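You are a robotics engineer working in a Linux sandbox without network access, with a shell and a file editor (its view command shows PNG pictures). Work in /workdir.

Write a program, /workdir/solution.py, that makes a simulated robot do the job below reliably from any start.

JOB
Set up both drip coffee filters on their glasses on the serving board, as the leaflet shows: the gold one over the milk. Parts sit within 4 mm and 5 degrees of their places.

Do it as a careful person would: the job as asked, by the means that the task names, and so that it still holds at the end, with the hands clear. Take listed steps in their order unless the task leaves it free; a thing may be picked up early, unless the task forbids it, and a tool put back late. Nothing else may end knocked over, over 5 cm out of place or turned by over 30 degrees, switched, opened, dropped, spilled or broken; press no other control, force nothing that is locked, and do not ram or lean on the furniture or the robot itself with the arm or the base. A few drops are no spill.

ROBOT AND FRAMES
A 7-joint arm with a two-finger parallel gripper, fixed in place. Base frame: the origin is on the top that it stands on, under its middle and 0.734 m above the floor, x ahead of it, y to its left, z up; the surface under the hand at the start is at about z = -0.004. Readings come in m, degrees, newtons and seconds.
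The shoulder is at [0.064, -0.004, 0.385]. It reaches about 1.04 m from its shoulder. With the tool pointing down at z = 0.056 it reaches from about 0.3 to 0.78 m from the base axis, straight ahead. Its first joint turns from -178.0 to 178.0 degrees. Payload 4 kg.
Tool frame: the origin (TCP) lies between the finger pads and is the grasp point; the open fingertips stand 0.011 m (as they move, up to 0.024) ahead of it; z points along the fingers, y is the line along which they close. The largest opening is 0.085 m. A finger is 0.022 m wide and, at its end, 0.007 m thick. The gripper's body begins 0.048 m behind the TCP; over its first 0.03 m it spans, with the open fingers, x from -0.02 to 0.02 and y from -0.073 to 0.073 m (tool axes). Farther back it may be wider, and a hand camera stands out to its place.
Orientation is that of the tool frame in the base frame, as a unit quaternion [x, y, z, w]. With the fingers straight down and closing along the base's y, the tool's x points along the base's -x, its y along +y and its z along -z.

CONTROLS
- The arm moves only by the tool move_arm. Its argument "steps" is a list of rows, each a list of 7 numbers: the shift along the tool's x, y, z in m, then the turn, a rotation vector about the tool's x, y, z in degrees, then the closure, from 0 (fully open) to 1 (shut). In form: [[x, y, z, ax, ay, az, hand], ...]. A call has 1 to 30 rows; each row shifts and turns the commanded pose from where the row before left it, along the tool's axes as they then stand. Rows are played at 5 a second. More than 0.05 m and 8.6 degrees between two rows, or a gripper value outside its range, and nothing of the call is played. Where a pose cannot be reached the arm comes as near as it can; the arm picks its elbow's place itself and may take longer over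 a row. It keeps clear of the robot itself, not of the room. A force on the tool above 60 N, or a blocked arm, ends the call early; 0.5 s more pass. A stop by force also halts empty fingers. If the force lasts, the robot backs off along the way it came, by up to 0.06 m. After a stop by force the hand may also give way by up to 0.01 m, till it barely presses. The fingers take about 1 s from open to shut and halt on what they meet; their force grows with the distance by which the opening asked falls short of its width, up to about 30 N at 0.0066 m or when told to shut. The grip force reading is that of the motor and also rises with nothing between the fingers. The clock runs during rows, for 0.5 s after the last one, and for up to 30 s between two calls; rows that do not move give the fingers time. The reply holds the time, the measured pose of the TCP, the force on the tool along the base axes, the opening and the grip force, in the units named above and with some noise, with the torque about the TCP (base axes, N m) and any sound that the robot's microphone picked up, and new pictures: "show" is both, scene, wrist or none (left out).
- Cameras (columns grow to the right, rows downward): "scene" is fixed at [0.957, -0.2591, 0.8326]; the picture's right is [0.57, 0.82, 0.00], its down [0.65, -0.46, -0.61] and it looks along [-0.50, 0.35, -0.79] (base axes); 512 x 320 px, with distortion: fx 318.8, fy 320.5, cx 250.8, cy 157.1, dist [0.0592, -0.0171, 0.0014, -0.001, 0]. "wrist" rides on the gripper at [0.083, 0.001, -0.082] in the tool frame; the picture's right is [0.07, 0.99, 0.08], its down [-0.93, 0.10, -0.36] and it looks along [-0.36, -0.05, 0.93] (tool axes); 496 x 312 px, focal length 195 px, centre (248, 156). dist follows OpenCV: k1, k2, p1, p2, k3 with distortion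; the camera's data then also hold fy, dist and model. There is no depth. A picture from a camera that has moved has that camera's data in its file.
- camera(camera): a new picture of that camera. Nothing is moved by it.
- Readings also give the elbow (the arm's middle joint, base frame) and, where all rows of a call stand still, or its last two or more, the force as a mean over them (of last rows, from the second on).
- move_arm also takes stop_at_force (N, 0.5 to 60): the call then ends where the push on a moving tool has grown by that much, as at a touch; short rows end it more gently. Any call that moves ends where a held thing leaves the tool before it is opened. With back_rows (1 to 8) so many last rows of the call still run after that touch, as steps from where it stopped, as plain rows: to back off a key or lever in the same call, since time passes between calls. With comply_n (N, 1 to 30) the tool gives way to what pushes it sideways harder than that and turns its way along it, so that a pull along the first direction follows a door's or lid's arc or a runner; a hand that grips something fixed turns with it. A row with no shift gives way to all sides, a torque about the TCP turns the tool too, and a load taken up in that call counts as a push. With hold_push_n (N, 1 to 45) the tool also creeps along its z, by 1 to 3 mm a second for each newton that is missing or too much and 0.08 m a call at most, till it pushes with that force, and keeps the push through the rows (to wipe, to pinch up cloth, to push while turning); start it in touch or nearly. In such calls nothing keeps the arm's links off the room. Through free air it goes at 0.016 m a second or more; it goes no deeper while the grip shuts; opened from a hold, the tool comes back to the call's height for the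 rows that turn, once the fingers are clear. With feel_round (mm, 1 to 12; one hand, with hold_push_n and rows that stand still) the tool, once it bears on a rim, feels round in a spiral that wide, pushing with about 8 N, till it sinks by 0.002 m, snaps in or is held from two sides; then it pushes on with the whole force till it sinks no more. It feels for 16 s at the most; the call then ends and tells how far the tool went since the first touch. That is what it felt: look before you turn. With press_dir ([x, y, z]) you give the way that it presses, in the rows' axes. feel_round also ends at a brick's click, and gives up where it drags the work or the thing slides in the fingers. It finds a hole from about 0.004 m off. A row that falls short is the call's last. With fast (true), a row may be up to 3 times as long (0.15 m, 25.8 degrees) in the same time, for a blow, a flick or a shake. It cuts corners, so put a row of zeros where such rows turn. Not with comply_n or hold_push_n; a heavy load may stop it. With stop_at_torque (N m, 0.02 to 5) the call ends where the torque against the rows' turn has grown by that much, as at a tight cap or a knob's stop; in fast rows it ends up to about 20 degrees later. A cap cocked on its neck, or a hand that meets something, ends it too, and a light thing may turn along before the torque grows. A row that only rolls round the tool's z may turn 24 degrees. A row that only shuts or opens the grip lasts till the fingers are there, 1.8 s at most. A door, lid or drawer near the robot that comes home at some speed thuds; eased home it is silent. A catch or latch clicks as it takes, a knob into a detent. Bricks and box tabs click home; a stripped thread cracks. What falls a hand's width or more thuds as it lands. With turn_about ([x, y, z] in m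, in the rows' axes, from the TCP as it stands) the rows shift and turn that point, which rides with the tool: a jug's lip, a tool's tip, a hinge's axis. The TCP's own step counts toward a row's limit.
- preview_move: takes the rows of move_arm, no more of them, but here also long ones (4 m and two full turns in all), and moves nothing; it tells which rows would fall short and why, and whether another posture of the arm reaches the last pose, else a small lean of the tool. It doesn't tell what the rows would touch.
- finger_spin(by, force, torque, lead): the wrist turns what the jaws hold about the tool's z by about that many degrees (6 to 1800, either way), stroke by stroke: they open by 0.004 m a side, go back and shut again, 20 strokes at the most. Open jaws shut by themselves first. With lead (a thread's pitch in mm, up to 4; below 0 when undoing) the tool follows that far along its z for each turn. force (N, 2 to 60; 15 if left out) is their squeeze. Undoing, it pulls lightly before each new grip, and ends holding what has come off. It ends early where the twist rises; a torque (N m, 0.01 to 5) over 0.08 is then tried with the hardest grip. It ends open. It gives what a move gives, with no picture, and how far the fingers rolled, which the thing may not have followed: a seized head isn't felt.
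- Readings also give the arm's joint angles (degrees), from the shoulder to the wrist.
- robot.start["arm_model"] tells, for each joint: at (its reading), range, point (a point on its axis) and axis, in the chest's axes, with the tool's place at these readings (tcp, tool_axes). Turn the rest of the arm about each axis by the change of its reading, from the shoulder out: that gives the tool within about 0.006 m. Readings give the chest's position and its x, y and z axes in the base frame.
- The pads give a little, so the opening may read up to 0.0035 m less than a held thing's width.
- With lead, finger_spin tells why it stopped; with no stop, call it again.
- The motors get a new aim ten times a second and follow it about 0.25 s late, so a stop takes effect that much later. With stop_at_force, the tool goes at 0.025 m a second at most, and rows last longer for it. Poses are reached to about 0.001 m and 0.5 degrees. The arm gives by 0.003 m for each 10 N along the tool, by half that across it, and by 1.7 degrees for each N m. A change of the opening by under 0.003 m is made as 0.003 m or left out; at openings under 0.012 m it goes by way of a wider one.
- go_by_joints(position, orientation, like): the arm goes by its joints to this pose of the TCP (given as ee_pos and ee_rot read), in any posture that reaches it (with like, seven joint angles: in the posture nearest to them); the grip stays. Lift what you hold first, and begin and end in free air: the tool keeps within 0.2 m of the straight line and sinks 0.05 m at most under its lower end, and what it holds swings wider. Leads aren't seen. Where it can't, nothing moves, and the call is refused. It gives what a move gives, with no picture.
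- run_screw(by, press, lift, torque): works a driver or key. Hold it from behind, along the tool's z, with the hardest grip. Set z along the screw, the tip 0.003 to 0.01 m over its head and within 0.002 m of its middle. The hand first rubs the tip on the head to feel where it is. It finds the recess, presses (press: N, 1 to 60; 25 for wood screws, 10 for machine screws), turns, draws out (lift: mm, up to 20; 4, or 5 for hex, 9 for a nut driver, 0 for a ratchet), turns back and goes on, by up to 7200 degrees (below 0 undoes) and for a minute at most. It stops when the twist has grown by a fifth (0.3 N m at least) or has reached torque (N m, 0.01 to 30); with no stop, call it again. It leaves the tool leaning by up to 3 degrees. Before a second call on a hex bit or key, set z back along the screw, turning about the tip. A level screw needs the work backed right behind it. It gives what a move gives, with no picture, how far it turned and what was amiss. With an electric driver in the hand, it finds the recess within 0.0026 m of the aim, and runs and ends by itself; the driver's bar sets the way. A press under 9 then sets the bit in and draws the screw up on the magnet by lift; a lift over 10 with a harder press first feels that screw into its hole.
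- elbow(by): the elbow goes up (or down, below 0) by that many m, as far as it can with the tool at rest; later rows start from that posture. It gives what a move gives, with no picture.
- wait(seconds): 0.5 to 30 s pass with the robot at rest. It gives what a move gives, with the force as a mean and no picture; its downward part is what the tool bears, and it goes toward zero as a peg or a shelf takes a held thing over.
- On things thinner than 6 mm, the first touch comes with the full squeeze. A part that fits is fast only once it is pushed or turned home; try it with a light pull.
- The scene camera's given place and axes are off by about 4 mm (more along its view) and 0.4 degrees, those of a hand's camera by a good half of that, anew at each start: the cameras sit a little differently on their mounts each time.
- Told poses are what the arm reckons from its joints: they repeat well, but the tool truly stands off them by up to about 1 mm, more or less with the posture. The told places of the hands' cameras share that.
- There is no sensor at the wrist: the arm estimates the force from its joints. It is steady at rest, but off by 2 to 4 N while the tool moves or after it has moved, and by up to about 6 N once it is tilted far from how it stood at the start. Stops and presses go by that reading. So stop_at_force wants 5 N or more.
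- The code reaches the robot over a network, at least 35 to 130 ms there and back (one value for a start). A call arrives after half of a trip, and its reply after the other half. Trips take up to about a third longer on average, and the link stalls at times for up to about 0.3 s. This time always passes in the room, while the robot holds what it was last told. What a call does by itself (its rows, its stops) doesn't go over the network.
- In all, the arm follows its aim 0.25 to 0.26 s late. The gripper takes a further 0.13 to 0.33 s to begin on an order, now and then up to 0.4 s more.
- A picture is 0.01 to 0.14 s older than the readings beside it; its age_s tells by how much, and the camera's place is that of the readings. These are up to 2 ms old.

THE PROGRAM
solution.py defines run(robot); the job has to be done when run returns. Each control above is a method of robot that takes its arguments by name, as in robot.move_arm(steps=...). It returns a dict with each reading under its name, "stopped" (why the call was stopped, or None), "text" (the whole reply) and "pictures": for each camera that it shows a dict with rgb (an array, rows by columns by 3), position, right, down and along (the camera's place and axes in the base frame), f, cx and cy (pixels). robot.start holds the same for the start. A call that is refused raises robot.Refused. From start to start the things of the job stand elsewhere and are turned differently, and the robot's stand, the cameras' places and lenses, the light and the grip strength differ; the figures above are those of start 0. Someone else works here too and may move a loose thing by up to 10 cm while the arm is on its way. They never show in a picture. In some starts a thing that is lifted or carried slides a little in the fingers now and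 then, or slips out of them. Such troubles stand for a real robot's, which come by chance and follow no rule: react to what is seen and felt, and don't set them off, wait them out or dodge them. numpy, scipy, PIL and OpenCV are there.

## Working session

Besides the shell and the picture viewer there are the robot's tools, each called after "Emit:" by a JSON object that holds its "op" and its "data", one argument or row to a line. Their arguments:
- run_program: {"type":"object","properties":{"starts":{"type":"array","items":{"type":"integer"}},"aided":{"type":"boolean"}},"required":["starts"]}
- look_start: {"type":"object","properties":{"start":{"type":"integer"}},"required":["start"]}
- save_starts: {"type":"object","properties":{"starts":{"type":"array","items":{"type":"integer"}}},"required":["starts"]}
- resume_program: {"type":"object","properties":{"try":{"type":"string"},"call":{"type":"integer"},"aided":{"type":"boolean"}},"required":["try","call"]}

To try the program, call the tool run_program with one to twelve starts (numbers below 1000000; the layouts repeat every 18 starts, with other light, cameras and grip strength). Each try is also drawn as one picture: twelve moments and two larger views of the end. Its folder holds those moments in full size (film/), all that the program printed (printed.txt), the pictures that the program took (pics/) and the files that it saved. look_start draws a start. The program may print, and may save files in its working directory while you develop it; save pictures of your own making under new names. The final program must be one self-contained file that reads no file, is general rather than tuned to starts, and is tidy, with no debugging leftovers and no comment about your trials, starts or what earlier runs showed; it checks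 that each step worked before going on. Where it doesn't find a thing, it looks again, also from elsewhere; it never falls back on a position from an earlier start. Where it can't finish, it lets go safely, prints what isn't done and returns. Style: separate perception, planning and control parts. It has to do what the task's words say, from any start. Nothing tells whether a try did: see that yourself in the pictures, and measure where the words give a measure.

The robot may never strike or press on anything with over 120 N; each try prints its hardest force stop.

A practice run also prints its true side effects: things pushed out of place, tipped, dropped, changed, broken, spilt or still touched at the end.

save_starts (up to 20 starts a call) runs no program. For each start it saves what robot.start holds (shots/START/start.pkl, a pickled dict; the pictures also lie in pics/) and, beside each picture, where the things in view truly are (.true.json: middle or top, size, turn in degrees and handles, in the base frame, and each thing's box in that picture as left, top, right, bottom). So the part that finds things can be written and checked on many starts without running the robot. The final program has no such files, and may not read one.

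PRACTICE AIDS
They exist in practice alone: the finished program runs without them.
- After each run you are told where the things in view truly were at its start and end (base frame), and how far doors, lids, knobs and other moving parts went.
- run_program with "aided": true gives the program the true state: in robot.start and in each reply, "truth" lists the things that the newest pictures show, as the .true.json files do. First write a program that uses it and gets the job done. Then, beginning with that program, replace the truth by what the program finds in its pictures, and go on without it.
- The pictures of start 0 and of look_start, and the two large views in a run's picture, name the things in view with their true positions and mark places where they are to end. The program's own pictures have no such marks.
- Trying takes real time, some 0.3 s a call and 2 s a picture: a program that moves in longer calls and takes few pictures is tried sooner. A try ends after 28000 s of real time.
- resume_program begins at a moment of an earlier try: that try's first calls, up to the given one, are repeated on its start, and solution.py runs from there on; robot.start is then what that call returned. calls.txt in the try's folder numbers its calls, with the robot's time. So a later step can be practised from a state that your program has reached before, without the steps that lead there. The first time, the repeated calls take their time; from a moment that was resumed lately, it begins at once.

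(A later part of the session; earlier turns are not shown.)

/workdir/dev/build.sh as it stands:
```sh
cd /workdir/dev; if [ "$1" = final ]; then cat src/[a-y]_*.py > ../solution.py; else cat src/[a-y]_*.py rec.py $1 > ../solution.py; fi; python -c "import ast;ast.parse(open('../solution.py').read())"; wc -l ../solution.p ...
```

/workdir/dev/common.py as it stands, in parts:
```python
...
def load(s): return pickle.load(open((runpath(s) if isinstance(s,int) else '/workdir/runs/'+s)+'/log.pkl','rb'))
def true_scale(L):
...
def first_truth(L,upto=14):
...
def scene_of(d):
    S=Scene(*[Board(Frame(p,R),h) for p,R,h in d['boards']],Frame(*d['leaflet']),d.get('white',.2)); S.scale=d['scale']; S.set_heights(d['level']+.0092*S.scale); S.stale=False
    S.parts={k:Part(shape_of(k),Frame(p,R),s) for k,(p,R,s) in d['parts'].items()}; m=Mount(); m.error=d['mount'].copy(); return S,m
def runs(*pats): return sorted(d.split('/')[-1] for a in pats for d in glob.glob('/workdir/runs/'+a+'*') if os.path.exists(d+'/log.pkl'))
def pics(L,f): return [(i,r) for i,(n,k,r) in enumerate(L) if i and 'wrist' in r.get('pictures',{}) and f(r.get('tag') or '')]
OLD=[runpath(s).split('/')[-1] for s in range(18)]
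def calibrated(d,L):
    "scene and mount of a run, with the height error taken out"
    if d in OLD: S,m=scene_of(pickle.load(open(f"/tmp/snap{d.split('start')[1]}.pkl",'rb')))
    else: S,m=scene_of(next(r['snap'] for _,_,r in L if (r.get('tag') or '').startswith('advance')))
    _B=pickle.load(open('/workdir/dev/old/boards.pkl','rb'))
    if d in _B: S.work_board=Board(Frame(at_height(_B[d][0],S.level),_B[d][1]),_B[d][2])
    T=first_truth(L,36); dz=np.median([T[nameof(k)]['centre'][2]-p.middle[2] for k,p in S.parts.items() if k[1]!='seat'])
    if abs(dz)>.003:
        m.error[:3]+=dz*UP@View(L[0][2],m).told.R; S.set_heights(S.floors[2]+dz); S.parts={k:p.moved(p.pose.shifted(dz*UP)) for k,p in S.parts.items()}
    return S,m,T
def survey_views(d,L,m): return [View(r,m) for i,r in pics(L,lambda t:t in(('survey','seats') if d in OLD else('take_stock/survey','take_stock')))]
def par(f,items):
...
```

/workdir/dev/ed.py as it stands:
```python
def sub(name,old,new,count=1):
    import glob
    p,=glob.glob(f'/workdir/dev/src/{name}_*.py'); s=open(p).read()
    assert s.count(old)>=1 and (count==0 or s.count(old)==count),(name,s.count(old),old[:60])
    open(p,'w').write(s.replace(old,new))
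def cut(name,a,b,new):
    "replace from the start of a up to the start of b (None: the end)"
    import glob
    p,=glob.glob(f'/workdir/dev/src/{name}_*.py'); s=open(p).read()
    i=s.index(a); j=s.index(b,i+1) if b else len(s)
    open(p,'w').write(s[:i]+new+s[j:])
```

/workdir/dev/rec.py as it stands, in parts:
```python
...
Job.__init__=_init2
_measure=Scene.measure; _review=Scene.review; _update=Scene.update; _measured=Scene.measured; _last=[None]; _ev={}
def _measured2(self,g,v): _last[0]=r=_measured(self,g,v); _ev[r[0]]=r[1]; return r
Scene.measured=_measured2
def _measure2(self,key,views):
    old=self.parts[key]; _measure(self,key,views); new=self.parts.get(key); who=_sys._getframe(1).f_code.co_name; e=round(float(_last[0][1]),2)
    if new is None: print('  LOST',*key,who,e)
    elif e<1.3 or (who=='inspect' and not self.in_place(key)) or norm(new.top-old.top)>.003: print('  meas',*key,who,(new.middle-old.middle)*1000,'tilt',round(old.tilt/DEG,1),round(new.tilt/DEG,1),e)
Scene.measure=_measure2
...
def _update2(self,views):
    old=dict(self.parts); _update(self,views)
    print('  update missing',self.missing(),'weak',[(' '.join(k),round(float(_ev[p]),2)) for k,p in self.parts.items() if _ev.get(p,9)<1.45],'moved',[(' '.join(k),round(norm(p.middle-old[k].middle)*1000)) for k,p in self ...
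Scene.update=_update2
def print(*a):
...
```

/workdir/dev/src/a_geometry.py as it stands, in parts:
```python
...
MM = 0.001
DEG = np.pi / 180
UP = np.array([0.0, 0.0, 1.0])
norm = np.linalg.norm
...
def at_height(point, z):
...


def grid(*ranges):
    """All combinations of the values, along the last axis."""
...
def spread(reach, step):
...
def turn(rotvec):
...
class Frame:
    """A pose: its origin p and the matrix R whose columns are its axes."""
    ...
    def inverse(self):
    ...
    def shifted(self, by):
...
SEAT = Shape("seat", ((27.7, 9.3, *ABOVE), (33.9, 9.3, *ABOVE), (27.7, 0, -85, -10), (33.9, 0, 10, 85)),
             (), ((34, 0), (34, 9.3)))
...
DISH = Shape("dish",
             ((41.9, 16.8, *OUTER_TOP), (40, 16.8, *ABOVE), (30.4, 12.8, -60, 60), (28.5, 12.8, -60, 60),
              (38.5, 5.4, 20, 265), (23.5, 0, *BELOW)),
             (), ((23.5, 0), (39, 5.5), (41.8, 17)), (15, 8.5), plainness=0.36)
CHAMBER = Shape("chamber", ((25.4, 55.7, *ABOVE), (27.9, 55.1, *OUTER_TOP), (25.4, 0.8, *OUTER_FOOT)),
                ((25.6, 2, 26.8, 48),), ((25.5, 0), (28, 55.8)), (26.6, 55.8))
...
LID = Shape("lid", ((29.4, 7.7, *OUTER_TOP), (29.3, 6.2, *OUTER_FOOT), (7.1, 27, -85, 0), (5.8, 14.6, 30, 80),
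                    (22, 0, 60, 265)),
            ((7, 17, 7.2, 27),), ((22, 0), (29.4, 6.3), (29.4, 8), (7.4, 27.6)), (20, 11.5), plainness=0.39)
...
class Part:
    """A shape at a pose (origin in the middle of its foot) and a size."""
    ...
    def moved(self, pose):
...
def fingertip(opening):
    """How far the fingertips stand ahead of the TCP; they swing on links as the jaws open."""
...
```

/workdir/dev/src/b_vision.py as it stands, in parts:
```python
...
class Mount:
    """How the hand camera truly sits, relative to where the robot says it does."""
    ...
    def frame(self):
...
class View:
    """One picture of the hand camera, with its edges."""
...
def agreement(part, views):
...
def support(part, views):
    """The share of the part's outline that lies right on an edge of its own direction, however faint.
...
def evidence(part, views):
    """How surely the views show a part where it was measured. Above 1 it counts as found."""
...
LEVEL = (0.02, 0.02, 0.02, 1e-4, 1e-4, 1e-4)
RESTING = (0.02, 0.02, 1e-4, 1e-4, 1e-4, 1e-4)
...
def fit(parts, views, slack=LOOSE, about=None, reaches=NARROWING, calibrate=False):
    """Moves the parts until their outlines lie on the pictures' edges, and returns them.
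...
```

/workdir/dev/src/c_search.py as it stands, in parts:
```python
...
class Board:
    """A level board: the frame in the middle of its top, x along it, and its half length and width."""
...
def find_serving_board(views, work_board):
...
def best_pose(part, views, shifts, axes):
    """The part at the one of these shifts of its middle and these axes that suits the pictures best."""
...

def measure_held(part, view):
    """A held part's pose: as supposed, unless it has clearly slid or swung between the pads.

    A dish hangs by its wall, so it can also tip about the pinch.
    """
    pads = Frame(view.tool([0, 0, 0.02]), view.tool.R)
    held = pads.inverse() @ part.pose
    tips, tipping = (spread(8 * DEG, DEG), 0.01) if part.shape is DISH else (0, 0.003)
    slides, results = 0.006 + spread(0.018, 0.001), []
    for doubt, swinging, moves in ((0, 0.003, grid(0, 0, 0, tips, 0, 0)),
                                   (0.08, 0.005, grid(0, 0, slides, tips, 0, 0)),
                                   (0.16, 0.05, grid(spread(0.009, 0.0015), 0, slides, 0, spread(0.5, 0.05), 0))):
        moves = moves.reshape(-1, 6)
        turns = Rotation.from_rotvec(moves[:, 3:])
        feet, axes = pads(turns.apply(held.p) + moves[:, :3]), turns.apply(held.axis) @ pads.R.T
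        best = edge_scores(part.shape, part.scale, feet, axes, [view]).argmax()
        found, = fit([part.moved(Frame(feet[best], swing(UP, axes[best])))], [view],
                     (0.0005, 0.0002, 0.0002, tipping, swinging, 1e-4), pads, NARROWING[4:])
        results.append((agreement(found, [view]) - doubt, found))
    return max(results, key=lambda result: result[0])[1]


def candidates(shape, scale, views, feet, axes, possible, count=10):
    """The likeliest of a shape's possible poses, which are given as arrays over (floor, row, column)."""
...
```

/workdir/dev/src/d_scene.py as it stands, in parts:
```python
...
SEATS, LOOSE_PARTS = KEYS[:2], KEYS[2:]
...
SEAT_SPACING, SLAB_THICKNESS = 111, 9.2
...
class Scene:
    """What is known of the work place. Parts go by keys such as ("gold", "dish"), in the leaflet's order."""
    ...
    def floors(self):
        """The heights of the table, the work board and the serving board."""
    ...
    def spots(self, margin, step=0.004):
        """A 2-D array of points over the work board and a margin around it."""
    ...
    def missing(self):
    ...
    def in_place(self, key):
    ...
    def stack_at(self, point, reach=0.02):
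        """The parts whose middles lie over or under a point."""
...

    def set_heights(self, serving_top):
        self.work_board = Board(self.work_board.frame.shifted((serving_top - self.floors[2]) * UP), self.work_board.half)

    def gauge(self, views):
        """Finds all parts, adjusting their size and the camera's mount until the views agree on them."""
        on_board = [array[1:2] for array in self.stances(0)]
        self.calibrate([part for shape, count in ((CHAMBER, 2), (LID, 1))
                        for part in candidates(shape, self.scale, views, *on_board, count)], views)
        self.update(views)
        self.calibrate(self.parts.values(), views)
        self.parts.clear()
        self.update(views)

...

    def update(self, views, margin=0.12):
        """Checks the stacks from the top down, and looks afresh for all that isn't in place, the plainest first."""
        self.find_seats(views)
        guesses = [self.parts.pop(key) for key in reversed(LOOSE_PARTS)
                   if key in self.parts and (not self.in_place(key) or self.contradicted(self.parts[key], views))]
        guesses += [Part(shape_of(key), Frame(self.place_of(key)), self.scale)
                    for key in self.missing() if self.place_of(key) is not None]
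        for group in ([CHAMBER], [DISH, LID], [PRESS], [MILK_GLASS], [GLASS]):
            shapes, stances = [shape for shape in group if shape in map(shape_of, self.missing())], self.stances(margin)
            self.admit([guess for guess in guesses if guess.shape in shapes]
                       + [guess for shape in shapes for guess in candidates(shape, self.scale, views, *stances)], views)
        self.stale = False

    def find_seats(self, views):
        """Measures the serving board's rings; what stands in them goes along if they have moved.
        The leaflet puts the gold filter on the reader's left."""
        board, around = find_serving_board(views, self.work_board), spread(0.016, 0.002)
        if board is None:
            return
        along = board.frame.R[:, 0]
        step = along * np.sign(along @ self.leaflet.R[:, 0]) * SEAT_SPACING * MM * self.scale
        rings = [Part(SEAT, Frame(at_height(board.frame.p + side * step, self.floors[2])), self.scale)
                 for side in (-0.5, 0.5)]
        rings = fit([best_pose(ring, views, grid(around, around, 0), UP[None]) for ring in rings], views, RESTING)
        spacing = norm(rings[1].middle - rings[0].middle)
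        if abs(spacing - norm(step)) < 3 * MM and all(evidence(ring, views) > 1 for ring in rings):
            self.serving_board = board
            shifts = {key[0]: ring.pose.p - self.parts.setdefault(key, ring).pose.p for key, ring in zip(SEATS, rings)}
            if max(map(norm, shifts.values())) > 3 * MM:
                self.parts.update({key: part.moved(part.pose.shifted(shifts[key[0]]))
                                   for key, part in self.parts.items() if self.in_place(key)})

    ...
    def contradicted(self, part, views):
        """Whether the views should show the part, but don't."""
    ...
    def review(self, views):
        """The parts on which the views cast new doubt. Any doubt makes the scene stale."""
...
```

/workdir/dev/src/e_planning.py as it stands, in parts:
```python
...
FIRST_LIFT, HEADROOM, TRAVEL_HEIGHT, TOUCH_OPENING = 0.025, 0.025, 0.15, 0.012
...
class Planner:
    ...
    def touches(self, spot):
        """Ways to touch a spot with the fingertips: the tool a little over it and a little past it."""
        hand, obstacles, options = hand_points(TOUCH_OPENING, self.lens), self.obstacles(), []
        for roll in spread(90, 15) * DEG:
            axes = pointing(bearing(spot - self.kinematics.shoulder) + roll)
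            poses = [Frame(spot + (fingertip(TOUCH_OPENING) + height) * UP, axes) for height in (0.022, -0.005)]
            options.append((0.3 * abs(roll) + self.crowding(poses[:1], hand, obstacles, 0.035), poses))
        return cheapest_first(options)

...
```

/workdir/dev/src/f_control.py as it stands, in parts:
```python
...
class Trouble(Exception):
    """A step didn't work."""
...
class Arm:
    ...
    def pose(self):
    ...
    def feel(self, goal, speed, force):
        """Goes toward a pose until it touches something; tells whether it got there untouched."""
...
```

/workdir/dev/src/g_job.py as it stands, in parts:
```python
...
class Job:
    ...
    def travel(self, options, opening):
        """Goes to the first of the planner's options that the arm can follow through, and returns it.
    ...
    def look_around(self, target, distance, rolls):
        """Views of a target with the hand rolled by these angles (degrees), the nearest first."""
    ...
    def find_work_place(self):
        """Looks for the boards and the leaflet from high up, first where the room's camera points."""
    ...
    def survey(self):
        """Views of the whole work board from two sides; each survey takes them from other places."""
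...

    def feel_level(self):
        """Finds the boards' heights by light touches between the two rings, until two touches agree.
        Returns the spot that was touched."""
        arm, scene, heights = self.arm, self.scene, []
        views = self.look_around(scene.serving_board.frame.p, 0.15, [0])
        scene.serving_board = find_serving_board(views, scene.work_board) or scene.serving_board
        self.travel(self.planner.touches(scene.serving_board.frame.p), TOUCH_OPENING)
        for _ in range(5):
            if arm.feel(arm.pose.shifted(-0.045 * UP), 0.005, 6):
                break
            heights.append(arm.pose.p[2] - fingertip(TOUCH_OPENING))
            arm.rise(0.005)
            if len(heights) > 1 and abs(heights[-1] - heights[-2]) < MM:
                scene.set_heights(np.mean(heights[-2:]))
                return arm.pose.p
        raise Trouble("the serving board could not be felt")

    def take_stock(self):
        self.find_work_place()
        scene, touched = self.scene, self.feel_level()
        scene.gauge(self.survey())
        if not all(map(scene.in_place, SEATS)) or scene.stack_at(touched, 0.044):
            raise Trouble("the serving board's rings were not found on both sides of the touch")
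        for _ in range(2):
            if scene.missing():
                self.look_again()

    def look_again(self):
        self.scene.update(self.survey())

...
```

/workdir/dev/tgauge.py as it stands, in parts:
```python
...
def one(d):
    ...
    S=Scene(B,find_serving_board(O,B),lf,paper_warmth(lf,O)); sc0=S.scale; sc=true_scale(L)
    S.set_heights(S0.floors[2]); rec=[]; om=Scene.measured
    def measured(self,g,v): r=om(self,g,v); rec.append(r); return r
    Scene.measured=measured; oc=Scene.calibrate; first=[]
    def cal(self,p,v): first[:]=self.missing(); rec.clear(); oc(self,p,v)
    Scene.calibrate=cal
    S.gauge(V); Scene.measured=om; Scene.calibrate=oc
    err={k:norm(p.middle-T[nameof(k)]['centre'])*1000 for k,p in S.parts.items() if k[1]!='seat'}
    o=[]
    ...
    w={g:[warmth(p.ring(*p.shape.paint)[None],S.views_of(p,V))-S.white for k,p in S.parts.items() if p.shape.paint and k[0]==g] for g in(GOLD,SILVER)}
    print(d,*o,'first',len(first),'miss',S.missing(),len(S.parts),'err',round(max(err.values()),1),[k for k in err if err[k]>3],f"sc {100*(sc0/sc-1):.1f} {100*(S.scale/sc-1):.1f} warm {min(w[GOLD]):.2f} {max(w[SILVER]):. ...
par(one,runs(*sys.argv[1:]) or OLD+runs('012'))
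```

```bash
cd /workdir/dev; cat > t.py <<'E'
from ed import *
sub('d','def find_seats(self, views):','def find_seats(self, views, slack=RESTING):')
sub('d','''        rings = fit([best_pose(ring, views, grid(around, around, 0), UP[None]) for ring in rings], views, RESTING)
''','''        nearby = grid(around, around, spread(slack[2], 0.004))
        rings = fit([best_pose(ring, views, nearby, UP[None]) for ring in rings], views, slack)
''')
cut('g','    def feel_level(','        for _ in range(5):','''    def feel_level(self):
        """Finds the boards' heights by light touches between the two rings, until two touches agree.
        Returns the spot that was touched."""
        arm, scene, heights = self.arm, self.scene, []
        scene.find_seats(self.look_around(scene.serving_board.frame.p, 0.13, (100, -100)), LEVEL)
        seats = [scene.parts[key].pose.p for key in SEATS if key in scene.parts]
        spot = at_height(np.mean(seats or [scene.serving_board.frame.p], 0), scene.floors[2])
        self.travel(self.planner.touches(spot), TOUCH_OPENING)
''')
sub('g','''        if not all(map(scene.in_place, SEATS)) or scene.stack_at(touched, 0.044):
            raise Trouble("the serving board's rings were not found on both sides of the touch")
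''','''        if not all(map(scene.in_place, SEATS)):
            raise Trouble("the serving board's rings were not found")
        if norm((np.mean([scene.parts[key].pose.p for key in SEATS], 0) - touched)[:2]) > 4 * MM:
            raise Trouble("the touch was not between the rings")
''')
E
python t.py; cat > t.py <<'E'
from common import *
np.set_printoptions(precision=1)
def one(d):
    L=load(d); T=first_truth(L,30); B=T['serving board']; F=Frame(np.array(B['centre']),turn(B['yaw']*DEG*UP))
    S,m=scene_of(next(r['snap'] for _,_,r in L if 'feel_level' in (r.get('tag') or '')))
    V=[View(r,m) for i,r in pics(L,lambda t:t=='take_stock/survey')[9:12:2]]
    b=find_serving_board(V,S.work_board); S.find_seats(V,LEVEL)
    print(d,b and F.inverse()(b.frame.p)*1000,S.parts and F.inverse()(np.mean([p.pose.p for p in S.parts.values()],0))*1000,[round(float(evidence(p,V)),2) for p in S.parts.values()],flush=True)
par(one,runs('013','014'))
E
timeout 300 python t.py
```

```text
013_start21 [ 0.2  0.  -3. ] {} []
013_start1 [0.7 0.1 3. ] [ 0.   0.2 -1.4] [1.73, 1.62]
013_start22 [-1.3  0.9  2. ] [-0.8  0.1 -1.6] [2.17, 1.84]
013_start24 [-0.5  0.6 -4. ] [ 1.8  4.5 -1.1] [1.54, 1.44]
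013_start25 [ 2.3 -3.3 -1. ] [ 0.8 -1.4  2.9] [1.58, 1.39]
013_start27 [ 0.1 -2.2 -2. ] [ 0.1 -0.5 -3.2] [2.07, 1.89]
014_start32 [ 0.3 -1.5  2. ] [-0.7  0.2  4.2] [2.02, 1.81]
014_start33 [16.5 -0.9  1. ] [ 3.9  1.  -3.3] [1.46, 1.5]
014_start34 [ 1.8 -0.9 -4. ] {} []
014_start35 [-0.1 -0.6  5. ] [1.7 2.5 0.4] [1.47, 1.35]
014_start36 [ 1.6 -2.  -1. ] [-0.2 -1.   5.9] [1.56, 1.42]
014_start37 [-0.3  0.   3. ] [ 1.5 -0.2 -0.3] [1.45, 1.47]
014_start38 [ 3.3 -1.6 -2. ] [0.5 2.8 3.6] [1.34, 1.26]
014_start39 [ 0.5 -2.5 -3. ] {} []
014_start40 [-0.2 -1.7  2. ] [ 0.4 -0.1 -0.6] [2.08, 1.89]
014_start41 [0.9 1.4 3. ] [ 7.9  1.2 -4.3] [1.23, 1.1]
014_start42 [-0.8 -1.8 -4. ] [ 0.8 -0.7  0.1] [1.87, 1.68]
014_start43 [ 3.2 -1.7 -1. ] {} []
```

```bash
cd /workdir/dev; cat > t.py <<'E'
from ed import *
sub('d','def find_seats(self, views, slack=RESTING):','def find_seats(self, views):')
sub('d','''        nearby = grid(around, around, spread(slack[2], 0.004))
        rings = fit([best_pose(ring, views, nearby, UP[None]) for ring in rings], views, slack)
''','''        rings = fit([best_pose(ring, views, grid(around, around, 0), UP[None]) for ring in rings], views, RESTING)
''')
sub('d',"spread(0.016, 0.002)","spread(0.024, 0.002)")
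cut('d','    def set_heights(','    def update(','''    def set_level(self, level):
        self.work_board = Board(self.work_board.frame.shifted((level - self.level) * UP), self.work_board.half)

    def gauge(self, views):
        """Takes the parts' size, the camera's mount and roughly the board's height from the plainest parts."""
        feet = np.array([self.spots(0) + rise * UP for rise in spread(0.018, 0.006)])
        upright = feet, UP + 0 * feet, np.ones(feet.shape[:3], bool)
        parts = [part for shape, count in ((CHAMBER, 2), (DISH, 1))
                 for part in candidates(shape, self.scale, views, *upright, count)]
        parts = fit(parts, views, LEVEL, calibrate=True)
        self.scale = parts[0].scale
        self.set_level(np.median([part.pose.p[2] for part in parts]))
        self.update(views)

    def calibrate(self, views, serving_top):
        """Adjusts the camera's mount and the parts' size until all views agree with the height as felt."""
        standing = [part for part in self.parts.values() if part.tilt < DEG and abs(part.pose.p[2] - self.level) < MM]
        rise = serving_top - self.floors[2]
        self.set_level(self.level + rise)
        views[0].mount.error[:3] += rise * UP @ views[0].told.R
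        if standing:
            standing = [part.moved(part.pose.shifted(rise * UP)) for part in standing]
            self.scale = fit(standing, views, RESTING, calibrate=True)[0].scale
        self.parts.clear()
        self.update(views)

''')
sub('d',"((CHAMBER, 2), (DISH, 1))","((CHAMBER, 2), (LID, 1))")
cut('g','    def feel_level(','    def look_again(','''    def feel_serving_board(self):
        """The height of the serving board's top, from light touches between its rings until two agree."""
        arm, heights = self.arm, []
        spot = np.mean([self.scene.parts[key].pose.p for key in SEATS], 0)
        self.travel(self.planner.touches(spot), TOUCH_OPENING)
        for _ in range(5):
            if arm.feel(arm.pose.shifted(-0.04 * UP), 0.005, 6):
                break
            heights.append(arm.pose.p[2] - fingertip(TOUCH_OPENING))
            arm.rise(0.005)
            if len(heights) > 1 and abs(heights[-1] - heights[-2]) < MM:
                return np.mean(heights[-2:])
        raise Trouble("the serving board could not be felt")

    def require_seats(self, views=()):
        scene = self.scene
        if any(key not in scene.parts or scene.contradicted(scene.parts[key], views) for key in SEATS):
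            raise Trouble("the serving board's rings were not found")

    def take_stock(self):
        """Finds everything, and settles its height by touch."""
        self.find_work_place()
        scene, views = self.scene, self.survey()
        scene.gauge(views)
        self.require_seats()
        serving_top = self.feel_serving_board()
        afterwards = self.look_around(scene.serving_board.frame.p, 0.13, [90])
        scene.calibrate(views, serving_top)
        self.require_seats(afterwards)
        scene.review(afterwards)
        for _ in range(2):
            if scene.stale or scene.missing():
                self.look_again()

''')
sub('e',"for height in (0.022, -0.005)]","for height in (0.02, -0.005)]")
s=open('common.py').read()
s=s.replace("S.set_heights(d['level']+.0092*S.scale)","S.set_level(d['level'])").replace("S.set_heights(S.floors[2]+dz)","S.set_level(S.level+dz)")
s=s.replace("def survey_views(d,L,m): return [View(r,m) for i,r in pics(L,lambda t:t in(('survey','seats') if d in OLD else('take_stock/survey','take_stock')))]","def survey_views(d,L,m): return [View(r,m) for i,r in pics(L,lambda t:t in(('survey','seats') if d in OLD else('take_stock/survey','take_stock')))[:12]]")
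open('common.py','w').write(s)
s=open('ev.py').read(); open('ev.py','w').write(s.replace("'feel_level'","'/feel_'"))
s=open('tgauge.py').read()
s=s.replace("S.set_heights(S0.floors[2]); ","").replace("""    def cal(self,p,v): first[:]=self.missing(); rec.clear(); oc(self,p,v)
    Scene.calibrate=cal
    S.gauge(V);""","""    S.gauge(V); first=S.missing(); pre=(np.mean([S.parts[k].pose.p for k in SEATS if k in S.parts],0)-T['serving board']['centre'])*1000; rec.clear(); S.calibrate(V,S0.floors[2]);""").replace("'first',len(first)","'first',len(first),pre.round(1)")
open('tgauge.py','w').write(s)
E
python t.py; sh build.sh; (ulimit -v 3500000; timeout 570 python tgauge.py 013 014 > /tmp/g.txt 2>&1; cat /tmp/g.txt)
```

```text
1593 ../solution.py
013_start21 1.92/0.74 1.97/1.17 1.75/1.12 2.11/1.06 1.61/1.27 2.47/1.12 first 0 [-0.1  0.1  0.6] miss [] 12 err 1.0 [] sc 0.7 -0.2 warm 0.51 -0.01 t39
013_start1 2.08/0.89 1.88/1.14 1.77/1.10 1.96/0.72 1.87/0.87 1.94/1.16 first 0 [ 0.4  0.4 -0.4] miss [] 12 err 1.7 [] sc -1.0 -0.1 warm 0.37 -0.02 t39
013_start24 2.00/0.88 1.83/1.29 1.77/1.16 1.84/0.73 1.81/1.14 2.05/1.13 first 0 [ 1.3 -1.8  5.5] miss [] 12 err 1.7 [] sc 1.6 -0.1 warm 0.47 -0.04 t36
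013_start22 1.86/1.03 1.75/1.37 1.88/1.17 1.91/0.77 2.08/1.19 2.10/1.18 first 0 [-0.4  0.2  1. ] miss [] 12 err 0.9 [] sc -1.0 -0.3 warm 0.45 -0.02 t38
013_start25 1.95/0.84 1.86/1.31 1.69/1.08 2.03/0.83 1.68/1.20 2.12/1.07 first 0 [-0.  -0.4  5.2] miss [] 12 err 2.1 [] sc 2.2 -0.5 warm 0.65 -0.04 t42
013_start27 1.73/0.99 1.83/1.23 1.62/1.28 1.87/0.85 1.95/0.75 1.91/1.17 first 0 [ 0.3 -0.2  1.1] miss [] 12 err 1.3 [] sc 0.4 -0.4 warm 0.52 -0.01 t40
014_start32 1.95/0.87 2.01/1.24 1.65/1.41 1.86/0.80 1.92/1.32 2.39/0.99 first 0 [-0.7 -0.1  4. ] miss [] 12 err 1.4 [] sc 0.4 -0.2 warm 0.48 -0.04 t38
014_start33 2.22/1.03 2.11/1.44 1.89/1.13 1.99/1.16 1.94/1.42 2.81/0.97 first 0 [-0.1  0.6  1.1] miss [] 12 err 1.4 [] sc 2.0 -0.0 warm 0.44 -0.04 t39
014_start34 2.10/0.99 1.95/1.39 1.89/1.16 2.00/0.78 2.17/1.39 2.48/1.21 first 0 [-0.  -0.2  1.2] miss [] 12 err 0.8 [] sc 0.7 -0.1 warm 0.55 -0.03 t39
014_start35 1.87/0.98 1.79/1.27 1.68/1.16 1.85/0.76 1.78/1.23 2.20/1.16 first 0 [ 0.1 -0.3  2.9] miss [] 12 err 1.1 [] sc 0.4 -0.3 warm 0.55 0.00 t39
014_start37 2.00/1.16 2.00/1.30 1.88/1.20 2.01/0.87 1.99/1.13 2.13/1.19 first 0 [ 0.  -0.2  0.4] miss [] 12 err 0.8 [] sc -1.0 -0.2 warm 0.44 -0.03 t40
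014_start36 2.02/0.92 1.89/1.32 1.83/1.11 1.93/0.75 1.86/1.05 1.91/1.07 first 0 [-0.2 -1.3  2.8] miss [] 12 err 2.0 [] sc 0.3 -0.3 warm 0.43 -0.01 t45
014_start38 1.96/1.00 1.92/1.35 1.91/1.19 1.76/0.82 2.05/1.19 2.17/1.00 first 0 [-0.6  0.4  4.7] miss [] 12 err 1.2 [] sc 0.4 0.2 warm 0.38 -0.03 t39
014_start39 2.01/0.98 1.97/1.21 1.75/1.10 2.09/0.95 1.73/1.34 2.50/1.15 first 0 [-0.   0.3  3.8] miss [] 12 err 1.1 [] sc 2.7 -0.1 warm 0.59 -0.02 t42
numpy/_core/fromnumeric.py:3860: RuntimeWarning: Mean of empty slice.
  return _methods._mean(a, axis=axis, dtype=dtype,
numpy/_core/_methods.py:144: RuntimeWarning: invalid value encountered in scalar divide
  ret = ret.dtype.type(ret / rcount)
014_start40 1.91/1.07 1.74/1.30 1.76/1.18 1.97/0.90 2.13/1.19 2.21/1.21 first 0 [0.7 0.1 2.9] miss [] 12 err 1.0 [] sc 1.3 -0.2 warm 0.47 -0.02 t38
014_start41 1.69/0.81 1.86/1.21 1.61/1.27 1.88/0.74 1.90/1.20 2.22/1.13 first 0 [nan nan nan] miss [] 12 err 1.9 [] sc -1.4 -0.5 warm 0.44 -0.03 t37
014_start42 1.88/0.85 1.82/1.13 1.52/1.30 1.89/0.85 1.77/0.99 1.88/0.92 first 0 [-0.5  0.7 -0. ] miss [] 12 err 3.5 [('silver', 'dish')] sc -0.5 -1.1 warm 0.59 -0.02 t35
014_start43 2.01/0.84 1.98/1.32 1.87/1.17 2.10/0.89 1.84/1.37 2.42/1.16 first 0 [nan nan nan] miss [] 12 err 0.7 [] sc -0.1 -0.4 warm 0.50 -0.03 t39
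```

```bash
cd /workdir/dev; cat > t.py <<'E'
from common import *
np.set_printoptions(precision=2)
def one(d):
    L=load(d); S0,m0,T=calibrated(d,L); m=Mount(); V=survey_views(d,L,m); sc=true_scale(L)
    S,_=scene_of(next(r['snap'] for _,_,r in L if r.get('snap'))); S.update=lambda v:None; S.gauge(V)
    B=T['serving board']; F=Frame(np.array(B['centre']),turn(B['yaw']*DEG*UP))
    board=find_serving_board(V,S.work_board); around=spread(.024,.002); step=board.frame.R[:,0]*.111*S.scale
    rings=[Part(SEAT,Frame(at_height(board.frame.p+s*step,S.floors[2])),S.scale) for s in(-.5,.5)]
    g=[best_pose(r,V,grid(around,around,0),UP[None]) for r in rings]; f=fit(g,V,RESTING)
    print(d,'lev',round((S.level-S0.level)*1000,1),'sc',round(100*(S.scale/sc-1),1),m.error[:3]*1000,m.error[3:]/DEG,'final',m0.error[:3]*1000,m0.error[3:]/DEG,'\n    ',[(F.inverse()(r.pose.p)*1000/sc,round(float(agreement(r,V)),2),round(float(support(r,V)),2),round(float(evidence(r,V)),2)) for r in f],flush=True)
par(one,runs('014_start4','013_start2'))
E
timeout 300 python t.py
```

```text
013_start22 lev 1.1 sc -1.5 [ 0.82  0.49 -1.79] [-0.19 -0.2   0.03] final [ 0.97 -0.07 -1.32] [-0.25 -0.24  0.02] 
     [(array([-55.96,   0.4 ,   1.03]), 0.79, 0.6, 2.16), (array([55.19,  0.02,  1.09]), 0.76, 0.6, 2.11)]
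013_start21 lev 1.1 sc -0.8 [ 0.42 -1.56 -3.84] [-0.09 -0.04 -0.24] final [ 0.31 -1.25 -3.25] [ 0.09 -0.02 -0.2 ] 
     [(array([-55.55,   0.12,   0.54]), 0.75, 0.57, 2.04), (array([55.47,  0.12,  0.55]), 0.73, 0.57, 2.01)]
013_start24 lev 6.3 sc -0.2 [ 1.56 -0.86 -1.59] [-0.02  0.08  0.05] final [ 1.47 -3.06  3.89] [0.04 0.09 0.07] 
     [(array([54.54,  1.46,  5.31]), 0.66, 0.53, 1.84), (array([-56.58,   2.13,   5.22]), 0.68, 0.53, 1.88)]
013_start25 lev 5.9 sc -0.6 [-0.46 -1.62  0.23] [-0.12  0.   -0.26] final [-0.94 -3.25  5.31] [ 0.    0.11 -0.27] 
     [(array([55.93,  0.39,  5.59]), 0.74, 0.59, 2.07), (array([-55.05,  -0.41,   5.56]), 0.72, 0.54, 1.96)]
014_start40 lev 3.2 sc -0.2 [-0.35  0.37  1.4 ] [-0.23  0.17  0.22] final [-0.4  -0.92  4.23] [-0.2   0.11  0.2 ] 
     [(array([56.32, -0.02,  3.09]), 0.77, 0.62, 2.15), (array([-54.86,   0.23,   3.02]), 0.78, 0.62, 2.16)]
013_start27 lev 1.1 sc -1.2 [-0.4   0.63 -2.59] [-0.26  0.08  0.25] final [-0.18  0.02 -1.74] [-0.29  0.06  0.26] 
     [(array([-55.33,   0.02,   1.17]), 0.75, 0.57, 2.06), (array([55.87, -0.52,  1.16]), 0.77, 0.59, 2.1)]
014_start42 lev 0.8 sc -2.2 [ 0.26 -1.24 -2.48] [-0.11 -0.17  0.19] final [-0.41 -1.32 -2.45] [-0.11  0.02  0.17] 
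     [(array([55.81, -1.08,  0.07]), 0.71, 0.48, 1.84), (array([-54.98,  -0.37,  -0.1 ]), 0.74, 0.48, 1.86)]
014_start41 lev 1.9 sc -1.4 [-2.11 -0.91 -4.68] [-0.48  0.11 -0.08] final [-2.29 -0.68 -3.47] [-0.31  0.15 -0.05] 
     [(array([-48.72,  -0.88,   2.23]), 0.67, 0.25, 1.27), (array([55.45,  0.16,  2.15]), 0.73, 0.49, 1.87)]
014_start43 lev 0.4 sc -0.9 [ 0.35 -3.19 -5.37] [-0.24 -0.01  0.08] final [ 0.26 -3.54 -5.51] [-0.28  0.04  0.08] 
     [(array([63.04,  1.44, -0.08]), 0.67, 0.27, 1.34), (array([-54.98,   0.08,  -0.24]), 0.77, 0.59, 2.1)]
```

```bash
cd /workdir/dev; cat > t.py <<'E'
from ed import *
sub('c','def measure_held(','''def measure_ring(ring, views):
    """A seat's ring near its supposed place. Its two edges are easily mixed up, so several fits are compared."""
    around, near = spread(0.024, 0.003), spread(0.004, 0.004)
    ring = best_pose(ring, views, grid(around, around, 0), UP[None])
    fits = [fit([ring.moved(ring.pose.shifted(shift))], views, RESTING)[0] for shift in grid(near, near, 0).reshape(-1, 3)]
    return max(fits, key=lambda found: support(found, views))


def measure_held(''')
cut('d','        board, around = find_serving_board','        spacing = norm(','''        board = find_serving_board(views, self.work_board)
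        if board is None:
            return
        along, middle = board.frame.R[:, 0], at_height(board.frame.p, self.floors[2])
        step = along * np.sign(along @ self.leaflet.R[:, 0]) * SEAT_SPACING * MM * self.scale
        rings = [measure_ring(Part(SEAT, Frame(middle + side * step), self.scale), views) for side in (-0.5, 0.5)]
''')
E
python t.py; sh build.sh; (ulimit -v 3500000; timeout 570 python tgauge.py 014_start41 014_start43 > /tmp/g.txt 2>&1; cat /tmp/g.txt)
python - <<'E'
s=open('/workdir/dev/rec.py').read()
s=s.replace("    print('  update missing',self.missing(),'weak',[","    o=(self.missing(),[").replace("<1.45],'moved',[","<1.45],[").replace(">.003])\nScene.update",">.003])\n    if any(o): print('  update missing/weak/moved',*o)\nScene.update")
s=s.replace("(who=='inspect' and not self.in_place(key))","(who=='inspect' and not self.in_place(key) and _sys._getframe(2).f_code.co_name!='close_in')")
open('/workdir/dev/rec.py','w').write(s)
E
sh build.sh
```

```text
1599 ../solution.py
014_start41 1.69/0.81 1.86/1.21 1.61/1.27 1.88/0.74 1.90/1.20 2.22/1.13 first 0 [ 0.  -0.2  2.1] miss [] 12 err 1.9 [] sc -1.4 -0.5 warm 0.44 -0.03 t39
014_start43 2.01/0.84 1.98/1.32 1.87/1.17 2.10/0.89 1.84/1.37 2.42/1.16 first 0 [ 0.4 -0.5 -0.2] miss [] 12 err 0.7 [] sc -0.1 -0.4 warm 0.50 -0.03 t42
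1600 ../solution.py
```

Emit:
{"op": "run_program", "data": {
  "starts": [33,34,44,45,46,47,48,49],
  "aided": true
}}

```text
start 33: the program ran to its end; ended at 686 s after 362 calls; force stops 0; side effects: none; picture: runs/015_start33/film.png
truly, at the start (base frame, m): milk glass middle [0.348, 0.095, 0.049], turned -78.0 degrees; gold filter dish middle [0.782, 0.275, 0.014], turned -21.0 degrees; gold filter chamber middle [0.503, 0.223, 0.035], turned 65.0 degrees; gold filter press middle [0.461, -0.022, 0.021], turned 47.0 degrees; gold filter lid middle [0.623, 0.349, 0.02], turned -70.0 degrees; plain glass middle [0.543, 0.295, 0.049], turned -135.0 degrees; silver filter dish middle [0.416, -0.09, 0.014], turned 1.0 degrees; silver filter chamber middle [0.438, 0.14, 0.035], turned 139.0 degrees; silver filter press middle [0.695, 0.088, 0.009], turned 33.0 degrees; silver filter lid middle [0.285, 0.051, 0.02], turned 52.0 degrees; serving board middle [0.551, 0.103, 0.015], turned 47.0 degrees; coffee work board middle [0.522, 0.13, -0.001], turned 47.0 degrees; leaflet middle [0.348, 0.342, 0.126], turned 47.0 degrees
truly, at the end (base frame, m): milk glass middle [0.511, 0.059, 0.058], turned -77.0 degrees; gold filter dish middle [0.511, 0.058, 0.105], turned -19.0 degrees; gold filter chamber middle [0.511, 0.059, 0.134], turned 65.0 degrees; gold filter lid middle [0.511, 0.059, 0.172], turned -71.0 degrees; plain glass middle [0.591, 0.146, 0.058], turned -136.0 degrees; silver filter dish middle [0.592, 0.146, 0.105], turned 40.0 degrees; silver filter chamber middle [0.592, 0.146, 0.134], turned 140.0 degrees; silver filter lid middle [0.592, 0.147, 0.172], turned 48.0 degrees; serving board middle [0.551, 0.103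, 0.015], turned 47.0 degrees; coffee work board middle [0.522, 0.13, -0.001], turned 47.0 degrees; leaflet middle [0.348, 0.342, 0.126], turned 47.0 degrees
[87]   LOST silver glass close_in 0.68
[87] silver glass: something is not where it should be
[362] Both filters are set up on their glasses.
[362] cpu 79

start 34: the program ran to its end; ended at 599 s after 314 calls; force stops 0; side effects: none; picture: runs/015_start34/film.png
truly, at the start (base frame, m): milk glass middle [0.467, 0.358, 0.054], turned 14.0 degrees; gold filter dish middle [0.213, 0.192, 0.02], turned -26.0 degrees; gold filter chamber middle [0.314, 0.358, 0.04], turned -11.0 degrees; gold filter press middle [0.292, 0.22, 0.026], turned 108.0 degrees; gold filter lid middle [0.174, 0.332, 0.025], turned -96.0 degrees; plain glass middle [0.6, 0.345, 0.054], turned -35.0 degrees; silver filter dish middle [0.71, 0.203, 0.02], turned -102.0 degrees; silver filter chamber middle [0.387, 0.348, 0.04], turned -121.0 degrees; silver filter press middle [0.602, 0.128, 0.014], turned -164.0 degrees; silver filter lid middle [0.681, 0.331, 0.025], turned 70.0 degrees; serving board middle [0.452, 0.228, 0.02], turned 6.0 degrees; coffee work board middle [0.447, 0.267, 0.005], turned 6.0 degrees; leaflet middle [0.446, 0.546, 0.132], turned 2.0 degrees
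truly, at the end (base frame, m): milk glass middle [0.392, 0.222, 0.063], turned 14.0 degrees; gold filter dish middle [0.393, 0.221, 0.109], turned -26.0 degrees; gold filter chamber middle [0.393, 0.221, 0.138], turned -11.0 degrees; gold filter lid middle [0.393, 0.222, 0.176], turned -106.0 degrees; silver filter dish middle [0.511, 0.233, 0.109], turned -102.0 degrees; silver filter lid middle [0.51, 0.234, 0.176], turned 70.0 degrees; serving board middle [0.452, 0.228, 0.02], turned 6.0 degrees; coffee work board middle [0.447, 0.267, 0.005], turned 6.0 degrees; leaflet middle [0.446, 0.546, 0.132], turned 2.0 degrees
[314] Both filters are set up on their glasses.
[314] cpu 58

start 44: the program ran to its end; ended at 872 s after 489 calls; force stops 0; side effects: none; picture: runs/015_start44/film.png
truly, at the start (base frame, m): milk glass middle [0.205, 0.386, 0.051], turned 177.0 degrees; gold filter dish middle [0.359, 0.687, 0.017], turned -40.0 degrees; gold filter chamber middle [0.187, 0.559, 0.037], turned 81.0 degrees; gold filter press middle [0.139, 0.164, 0.019], turned -28.0 degrees; gold filter lid middle [0.227, 0.683, 0.023], turned -98.0 degrees; plain glass middle [0.214, 0.305, 0.051], turned 143.0 degrees; silver filter dish middle [0.346, 0.232, 0.017], turned -141.0 degrees; silver filter chamber middle [0.216, 0.489, 0.037], turned 144.0 degrees; silver filter press middle [0.423, 0.605, 0.018], turned -145.0 degrees; silver filter lid middle [0.235, 0.231, 0.023], turned 99.0 degrees; leaflet middle [0.004, 0.454, 0.13], turned 87.0 degrees
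truly, at the end (base frame, m): milk glass middle [0.317, 0.387, 0.06], turned 177.0 degrees; gold filter dish middle [0.317, 0.387, 0.104], turned -40.0 degrees; gold filter chamber middle [0.318, 0.386, 0.132], turned 81.0 degrees; gold filter press middle [0.139, 0.164, 0.019], turned -28.0 degrees; gold filter lid middle [0.227, 0.683, 0.023], turned -98.0 degrees; plain glass middle [0.315, 0.5, 0.06], turned 144.0 degrees; silver filter dish middle [0.315, 0.5, 0.104], turned -103.0 degrees; silver filter chamber middle [0.316, 0.5, 0.132], turned 144.0 degrees; silver filter press middle [0.423, 0.606, 0.018], turned -145.0 degrees; silver filter lid middle [0.235, 0.231, 0.023], turned 99.0 degrees; serving board middle [0.317, 0.444, 0.018], turned 91.0 degrees; coffee work board middle [0.278, 0.443, 0.003], turned 91.0 degrees; leaflet middle [0.004, 0.454, 0.13], turned 87.0 degrees
[49]   update missing/weak/moved [] [('gold press', 1.34)] []
[61]   update missing/weak/moved [] [('gold press', 1.33)] []
[144] silver dish: it slipped out of the fingers
[183]   update missing/weak/moved [] [('gold press', 1.31)] [('gold press', 3)]
[258] gold press: there is no way for the hand
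[296]   update missing/weak/moved [] [('gold press', 1.41)] []
[296] gold press: there is no way for the hand
[336]   update missing/weak/moved [] [('gold press', 1.42)] []
[336] gold press: there is no way for the hand
[374]   update missing/weak/moved [] [('gold press', 1.24)] []
[374] gold press: there is no way for the hand
[412]   update missing/weak/moved [] [('gold press', 1.44)] []
[412] gold press: there is no way for the hand
[450]   update missing/weak/moved [] [('gold press', 1.37)] []
[450] gold press: there is no way for the hand
[488]   update missing/weak/moved [] [('gold press', 1.27)] []
[489] Not done. Not in place: gold press, silver press, gold lid, silver lid
[489] cpu 136

start 45: the program ran to its end; ended at 879 s after 466 calls; force stops 0; side effects: none; picture: runs/015_start45/film.png
truly, at the start (base frame, m): milk glass middle [0.587, 0.375, 0.05], turned -106.0 degrees; gold filter dish middle [0.714, 0.2, 0.018], turned -83.0 degrees; gold filter chamber middle [0.506, 0.345, 0.037], turned 80.0 degrees; gold filter press middle [0.318, 0.219, 0.024], turned -111.0 degrees; gold filter lid middle [0.187, 0.344, 0.023], turned 76.0 degrees; plain glass middle [0.398, 0.375, 0.05], turned -175.0 degrees; silver filter dish middle [0.251, 0.18, 0.018], turned 168.0 degrees; silver filter chamber middle [0.298, 0.33, 0.037], turned -166.0 degrees; silver filter press middle [0.569, 0.138, 0.018], turned -174.0 degrees; silver filter lid middle [0.687, 0.326, 0.023], turned 163.0 degrees; serving board middle [0.469, 0.232, 0.018], turned 5.0 degrees; coffee work board middle [0.466, 0.27, 0.004], turned 5.0 degrees; leaflet middle [0.454, 0.538, 0.131], turned 4.0 degrees
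truly, at the end (base frame, m): milk glass middle [0.415, 0.225, 0.058], turned -106.0 degrees; gold filter dish middle [0.415, 0.226, 0.101], turned -82.0 degrees; gold filter chamber middle [0.415, 0.227, 0.128], turned 80.0 degrees; gold filter lid middle [0.415, 0.227, 0.163], turned 65.0 degrees; plain glass middle [0.524, 0.236, 0.058], turned -175.0 degrees; silver filter dish middle [0.524, 0.237, 0.101], turned 166.0 degrees; silver filter chamber middle [0.524, 0.237, 0.128], turned -166.0 degrees; silver filter lid middle [0.524, 0.236, 0.163], turned 163.0 degrees; serving board middle [0.47, 0.231, 0.018], turned 5.0 degrees; coffee work board middle [0.466, 0.27, 0.004], turned 5.0 degrees; leaflet middle [0.454, 0.538, 0.131], turned 4.0 degrees
[45]   update missing/weak/moved [] [('gold glass', 1.33), ('silver glass', 1.34)] []
[45] work place: the serving board's rings were not found
[257]   meas gold press close_in [2.8 2.6 0. ] tilt 0.0 7.9 1.04
[261]   meas gold press close_in [-2.4 -2.4 -0. ] tilt 7.9 0.0 1.76
[265]   meas gold press close_in [2.3 2.4 0. ] tilt 0.0 8.7 1.1
[269]   meas gold press close_in [-2.  -2.2  0. ] tilt 8.7 0.0 1.78
[269] gold press: its pose is unclear
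[313]   LOST gold press close_in 0.72
[313] gold press: something is not where it should be
[466] Both filters are set up on their glasses.
[466] cpu 107

start 46: the program ran to its end; ended at 685 s after 360 calls; force stops 0; side effects: none; picture: runs/015_start46/film.png
truly, at the start (base frame, m): milk glass middle [0.515, 0.188, 0.047], turned -3.0 degrees; gold filter dish middle [0.251, 0.067, 0.014], turned 98.0 degrees; gold filter chamber middle [0.642, 0.178, 0.034], turned -96.0 degrees; gold filter press middle [0.325, 0.026, 0.02], turned 30.0 degrees; gold filter lid middle [0.712, 0.129, 0.019], turned 32.0 degrees; plain glass middle [0.428, 0.165, 0.047], turned -83.0 degrees; silver filter dish middle [0.729, -0.079, 0.01], turned -120.0 degrees; silver filter chamber middle [0.349, 0.165, 0.034], turned -85.0 degrees; silver filter press middle [0.585, -0.079, 0.009], turned -179.0 degrees; silver filter lid middle [0.279, 0.215, 0.019], turned -135.0 degrees
truly, at the end (base frame, m): milk glass middle [0.429, 0.048, 0.056], turned -5.0 degrees; gold filter dish middle [0.429, 0.048, 0.1], turned 98.0 degrees; gold filter chamber middle [0.428, 0.048, 0.128], turned -96.0 degrees; gold filter lid middle [0.428, 0.049, 0.165], turned 39.0 degrees; plain glass middle [0.542, 0.038, 0.056], turned -83.0 degrees; silver filter dish middle [0.541, 0.037, 0.1], turned -121.0 degrees; silver filter chamber middle [0.541, 0.038, 0.128], turned -81.0 degrees; silver filter lid middle [0.541, 0.038, 0.165], turned -147.0 degrees; serving board middle [0.485, 0.043, 0.014], turned -5.0 degrees; coffee work board middle [0.488, 0.082, 0.0], turned -5.0 degrees; leaflet middle [0.569, 0.353, 0.127], turned -6.0 degrees
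[225]   doubt gold chamber 0.3
[241] gold press: something is not where it should be
[360] Both filters are set up on their glasses.
[360] cpu 67

start 47: the program ran to its end; ended at 644 s after 327 calls; force stops 0; side effects: none; picture: runs/015_start47/film.png
truly, at the start (base frame, m): milk glass middle [0.493, 0.286, 0.051], turned -12.0 degrees; gold filter dish middle [0.239, 0.05, 0.01], turned 154.0 degrees; gold filter chamber middle [0.371, 0.308, 0.038], turned -38.0 degrees; gold filter press middle [0.274, 0.168, 0.024], turned -121.0 degrees; gold filter lid middle [0.656, 0.274, 0.024], turned -15.0 degrees; plain glass middle [0.276, 0.27, 0.051], turned -156.0 degrees; silver filter dish middle [0.689, 0.096, 0.015], turned -63.0 degrees; silver filter chamber middle [0.564, 0.303, 0.038], turned 106.0 degrees; silver filter press middle [0.697, 0.181, 0.024], turned -160.0 degrees; silver filter lid middle [0.212, 0.323, 0.024], turned 111.0 degrees; leaflet middle [0.41, 0.487, 0.132], turned 4.0 degrees; coffee work board middle [0.437, 0.215, 0.005], turned 4.0 degrees; serving board middle [0.439, 0.177, 0.019], turned 4.0 degrees
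truly, at the end (base frame, m): milk glass middle [0.384, 0.174, 0.059], turned -11.0 degrees; gold filter dish middle [0.384, 0.174, 0.102], turned 116.0 degrees; gold filter chamber middle [0.385, 0.174, 0.13], turned -38.0 degrees; gold filter lid middle [0.384, 0.173, 0.165], turned -15.0 degrees; silver filter dish middle [0.494, 0.179, 0.102], turned -65.0 degrees; silver filter chamber middle [0.495, 0.179, 0.13], turned 106.0 degrees; silver filter lid middle [0.495, 0.179, 0.165], turned 101.0 degrees; serving board middle [0.439, 0.177, 0.019], turned 4.0 degrees; coffee work board middle [0.437, 0.215, 0.005], turned 4.0 degrees; leaflet middle [0.41, 0.487, 0.132], turned 4.0 degrees
[327] Both filters are set up on their glasses.
[327] cpu 60

start 48: the program ran to its end; ended at 610 s after 315 calls; force stops 0; side effects: none; picture: runs/015_start48/film.png
truly, at the start (base frame, m): milk glass middle [0.316, 0.28, 0.051], turned -36.0 degrees; gold filter dish middle [0.219, 0.089, 0.019], turned -45.0 degrees; gold filter chamber middle [0.617, 0.263, 0.038], turned -80.0 degrees; gold filter press middle [0.26, 0.183, 0.025], turned 131.0 degrees; gold filter lid middle [0.696, 0.249, 0.024], turned 27.0 degrees; plain glass middle [0.501, 0.253, 0.051], turned -125.0 degrees; silver filter dish middle [0.689, 0.101, 0.019], turned 126.0 degrees; silver filter chamber middle [0.409, 0.257, 0.038], turned -70.0 degrees; silver filter press middle [0.653, 0.011, 0.014], turned 18.0 degrees; silver filter lid middle [0.196, 0.286, 0.024], turned 49.0 degrees; serving board middle [0.467, 0.127, 0.019], turned 0.0 degrees; coffee work board middle [0.467, 0.165, 0.005], turned 0.0 degrees
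truly, at the end (base frame, m): milk glass middle [0.41, 0.127, 0.06], turned -36.0 degrees; gold filter dish middle [0.41, 0.127, 0.104], turned -46.0 degrees; gold filter chamber middle [0.41, 0.128, 0.132], turned -75.0 degrees; gold filter lid middle [0.41, 0.128, 0.168], turned 27.0 degrees; plain glass middle [0.524, 0.125, 0.06], turned -125.0 degrees; silver filter dish middle [0.523, 0.126, 0.104], turned 127.0 degrees; silver filter chamber middle [0.524, 0.127, 0.132], turned -70.0 degrees; silver filter lid middle [0.523, 0.127, 0.168], turned 29.0 degrees; serving board middle [0.467, 0.127, 0.019], turned 0.0 degrees; coffee work board middle [0.467, 0.165, 0.005], turned 0.0 degrees; leaflet middle [0.515, 0.422, 0.132], turned -1.0 degrees
[315] Both filters are set up on their glasses.
[315] cpu 56

start 49: the program ran to its end; ended at 704 s after 373 calls; force stops 0; side effects: none; picture: runs/015_start49/film.png
truly, at the start (base frame, m): milk glass middle [0.585, -0.271, 0.049], turned -178.0 degrees; gold filter dish middle [0.252, -0.075, 0.018], turned -54.0 degrees; gold filter chamber middle [0.449, -0.105, 0.037], turned -175.0 degrees; gold filter press middle [0.53, -0.363, 0.024], turned 103.0 degrees; gold filter lid middle [0.342, 0.089, 0.017], turned -119.0 degrees; plain glass middle [0.395, -0.003, 0.049], turned -95.0 degrees; silver filter dish middle [0.577, -0.459, 0.018], turned -59.0 degrees; silver filter chamber middle [0.534, -0.156, 0.037], turned 26.0 degrees; silver filter press middle [0.31, -0.123, 0.024], turned -64.0 degrees; silver filter lid middle [0.623, -0.354, 0.023], turned 5.0 degrees; leaflet middle [0.648, -0.027, 0.131], turned -48.0 degrees; coffee work board middle [0.444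, -0.213, 0.004], turned -46.0 degrees; serving board middle [0.416, -0.239, 0.018], turned -46.0 degrees
truly, at the end (base frame, m): milk glass middle [0.379, -0.201, 0.058], turned -179.0 degrees; gold filter dish middle [0.379, -0.2, 0.1], turned -55.0 degrees; gold filter chamber middle [0.378, -0.2, 0.127], turned -175.0 degrees; gold filter lid middle [0.378, -0.2, 0.162], turned -148.0 degrees; plain glass middle [0.453, -0.279, 0.058], turned -110.0 degrees; silver filter dish middle [0.453, -0.28, 0.1], turned -61.0 degrees; silver filter chamber middle [0.453, -0.279, 0.127], turned 27.0 degrees; silver filter lid middle [0.453, -0.279, 0.162], turned 5.0 degrees; serving board middle [0.416, -0.239, 0.018], turned -46.0 degrees; coffee work board middle [0.444, -0.213, 0.004], turned -46.0 degrees; leaflet middle [0.648, -0.027, 0.131], turned -48.0 degrees
[304] silver lid: it slipped out of the fingers
[373] Both filters are set up on their glasses.
[373] cpu 66
```

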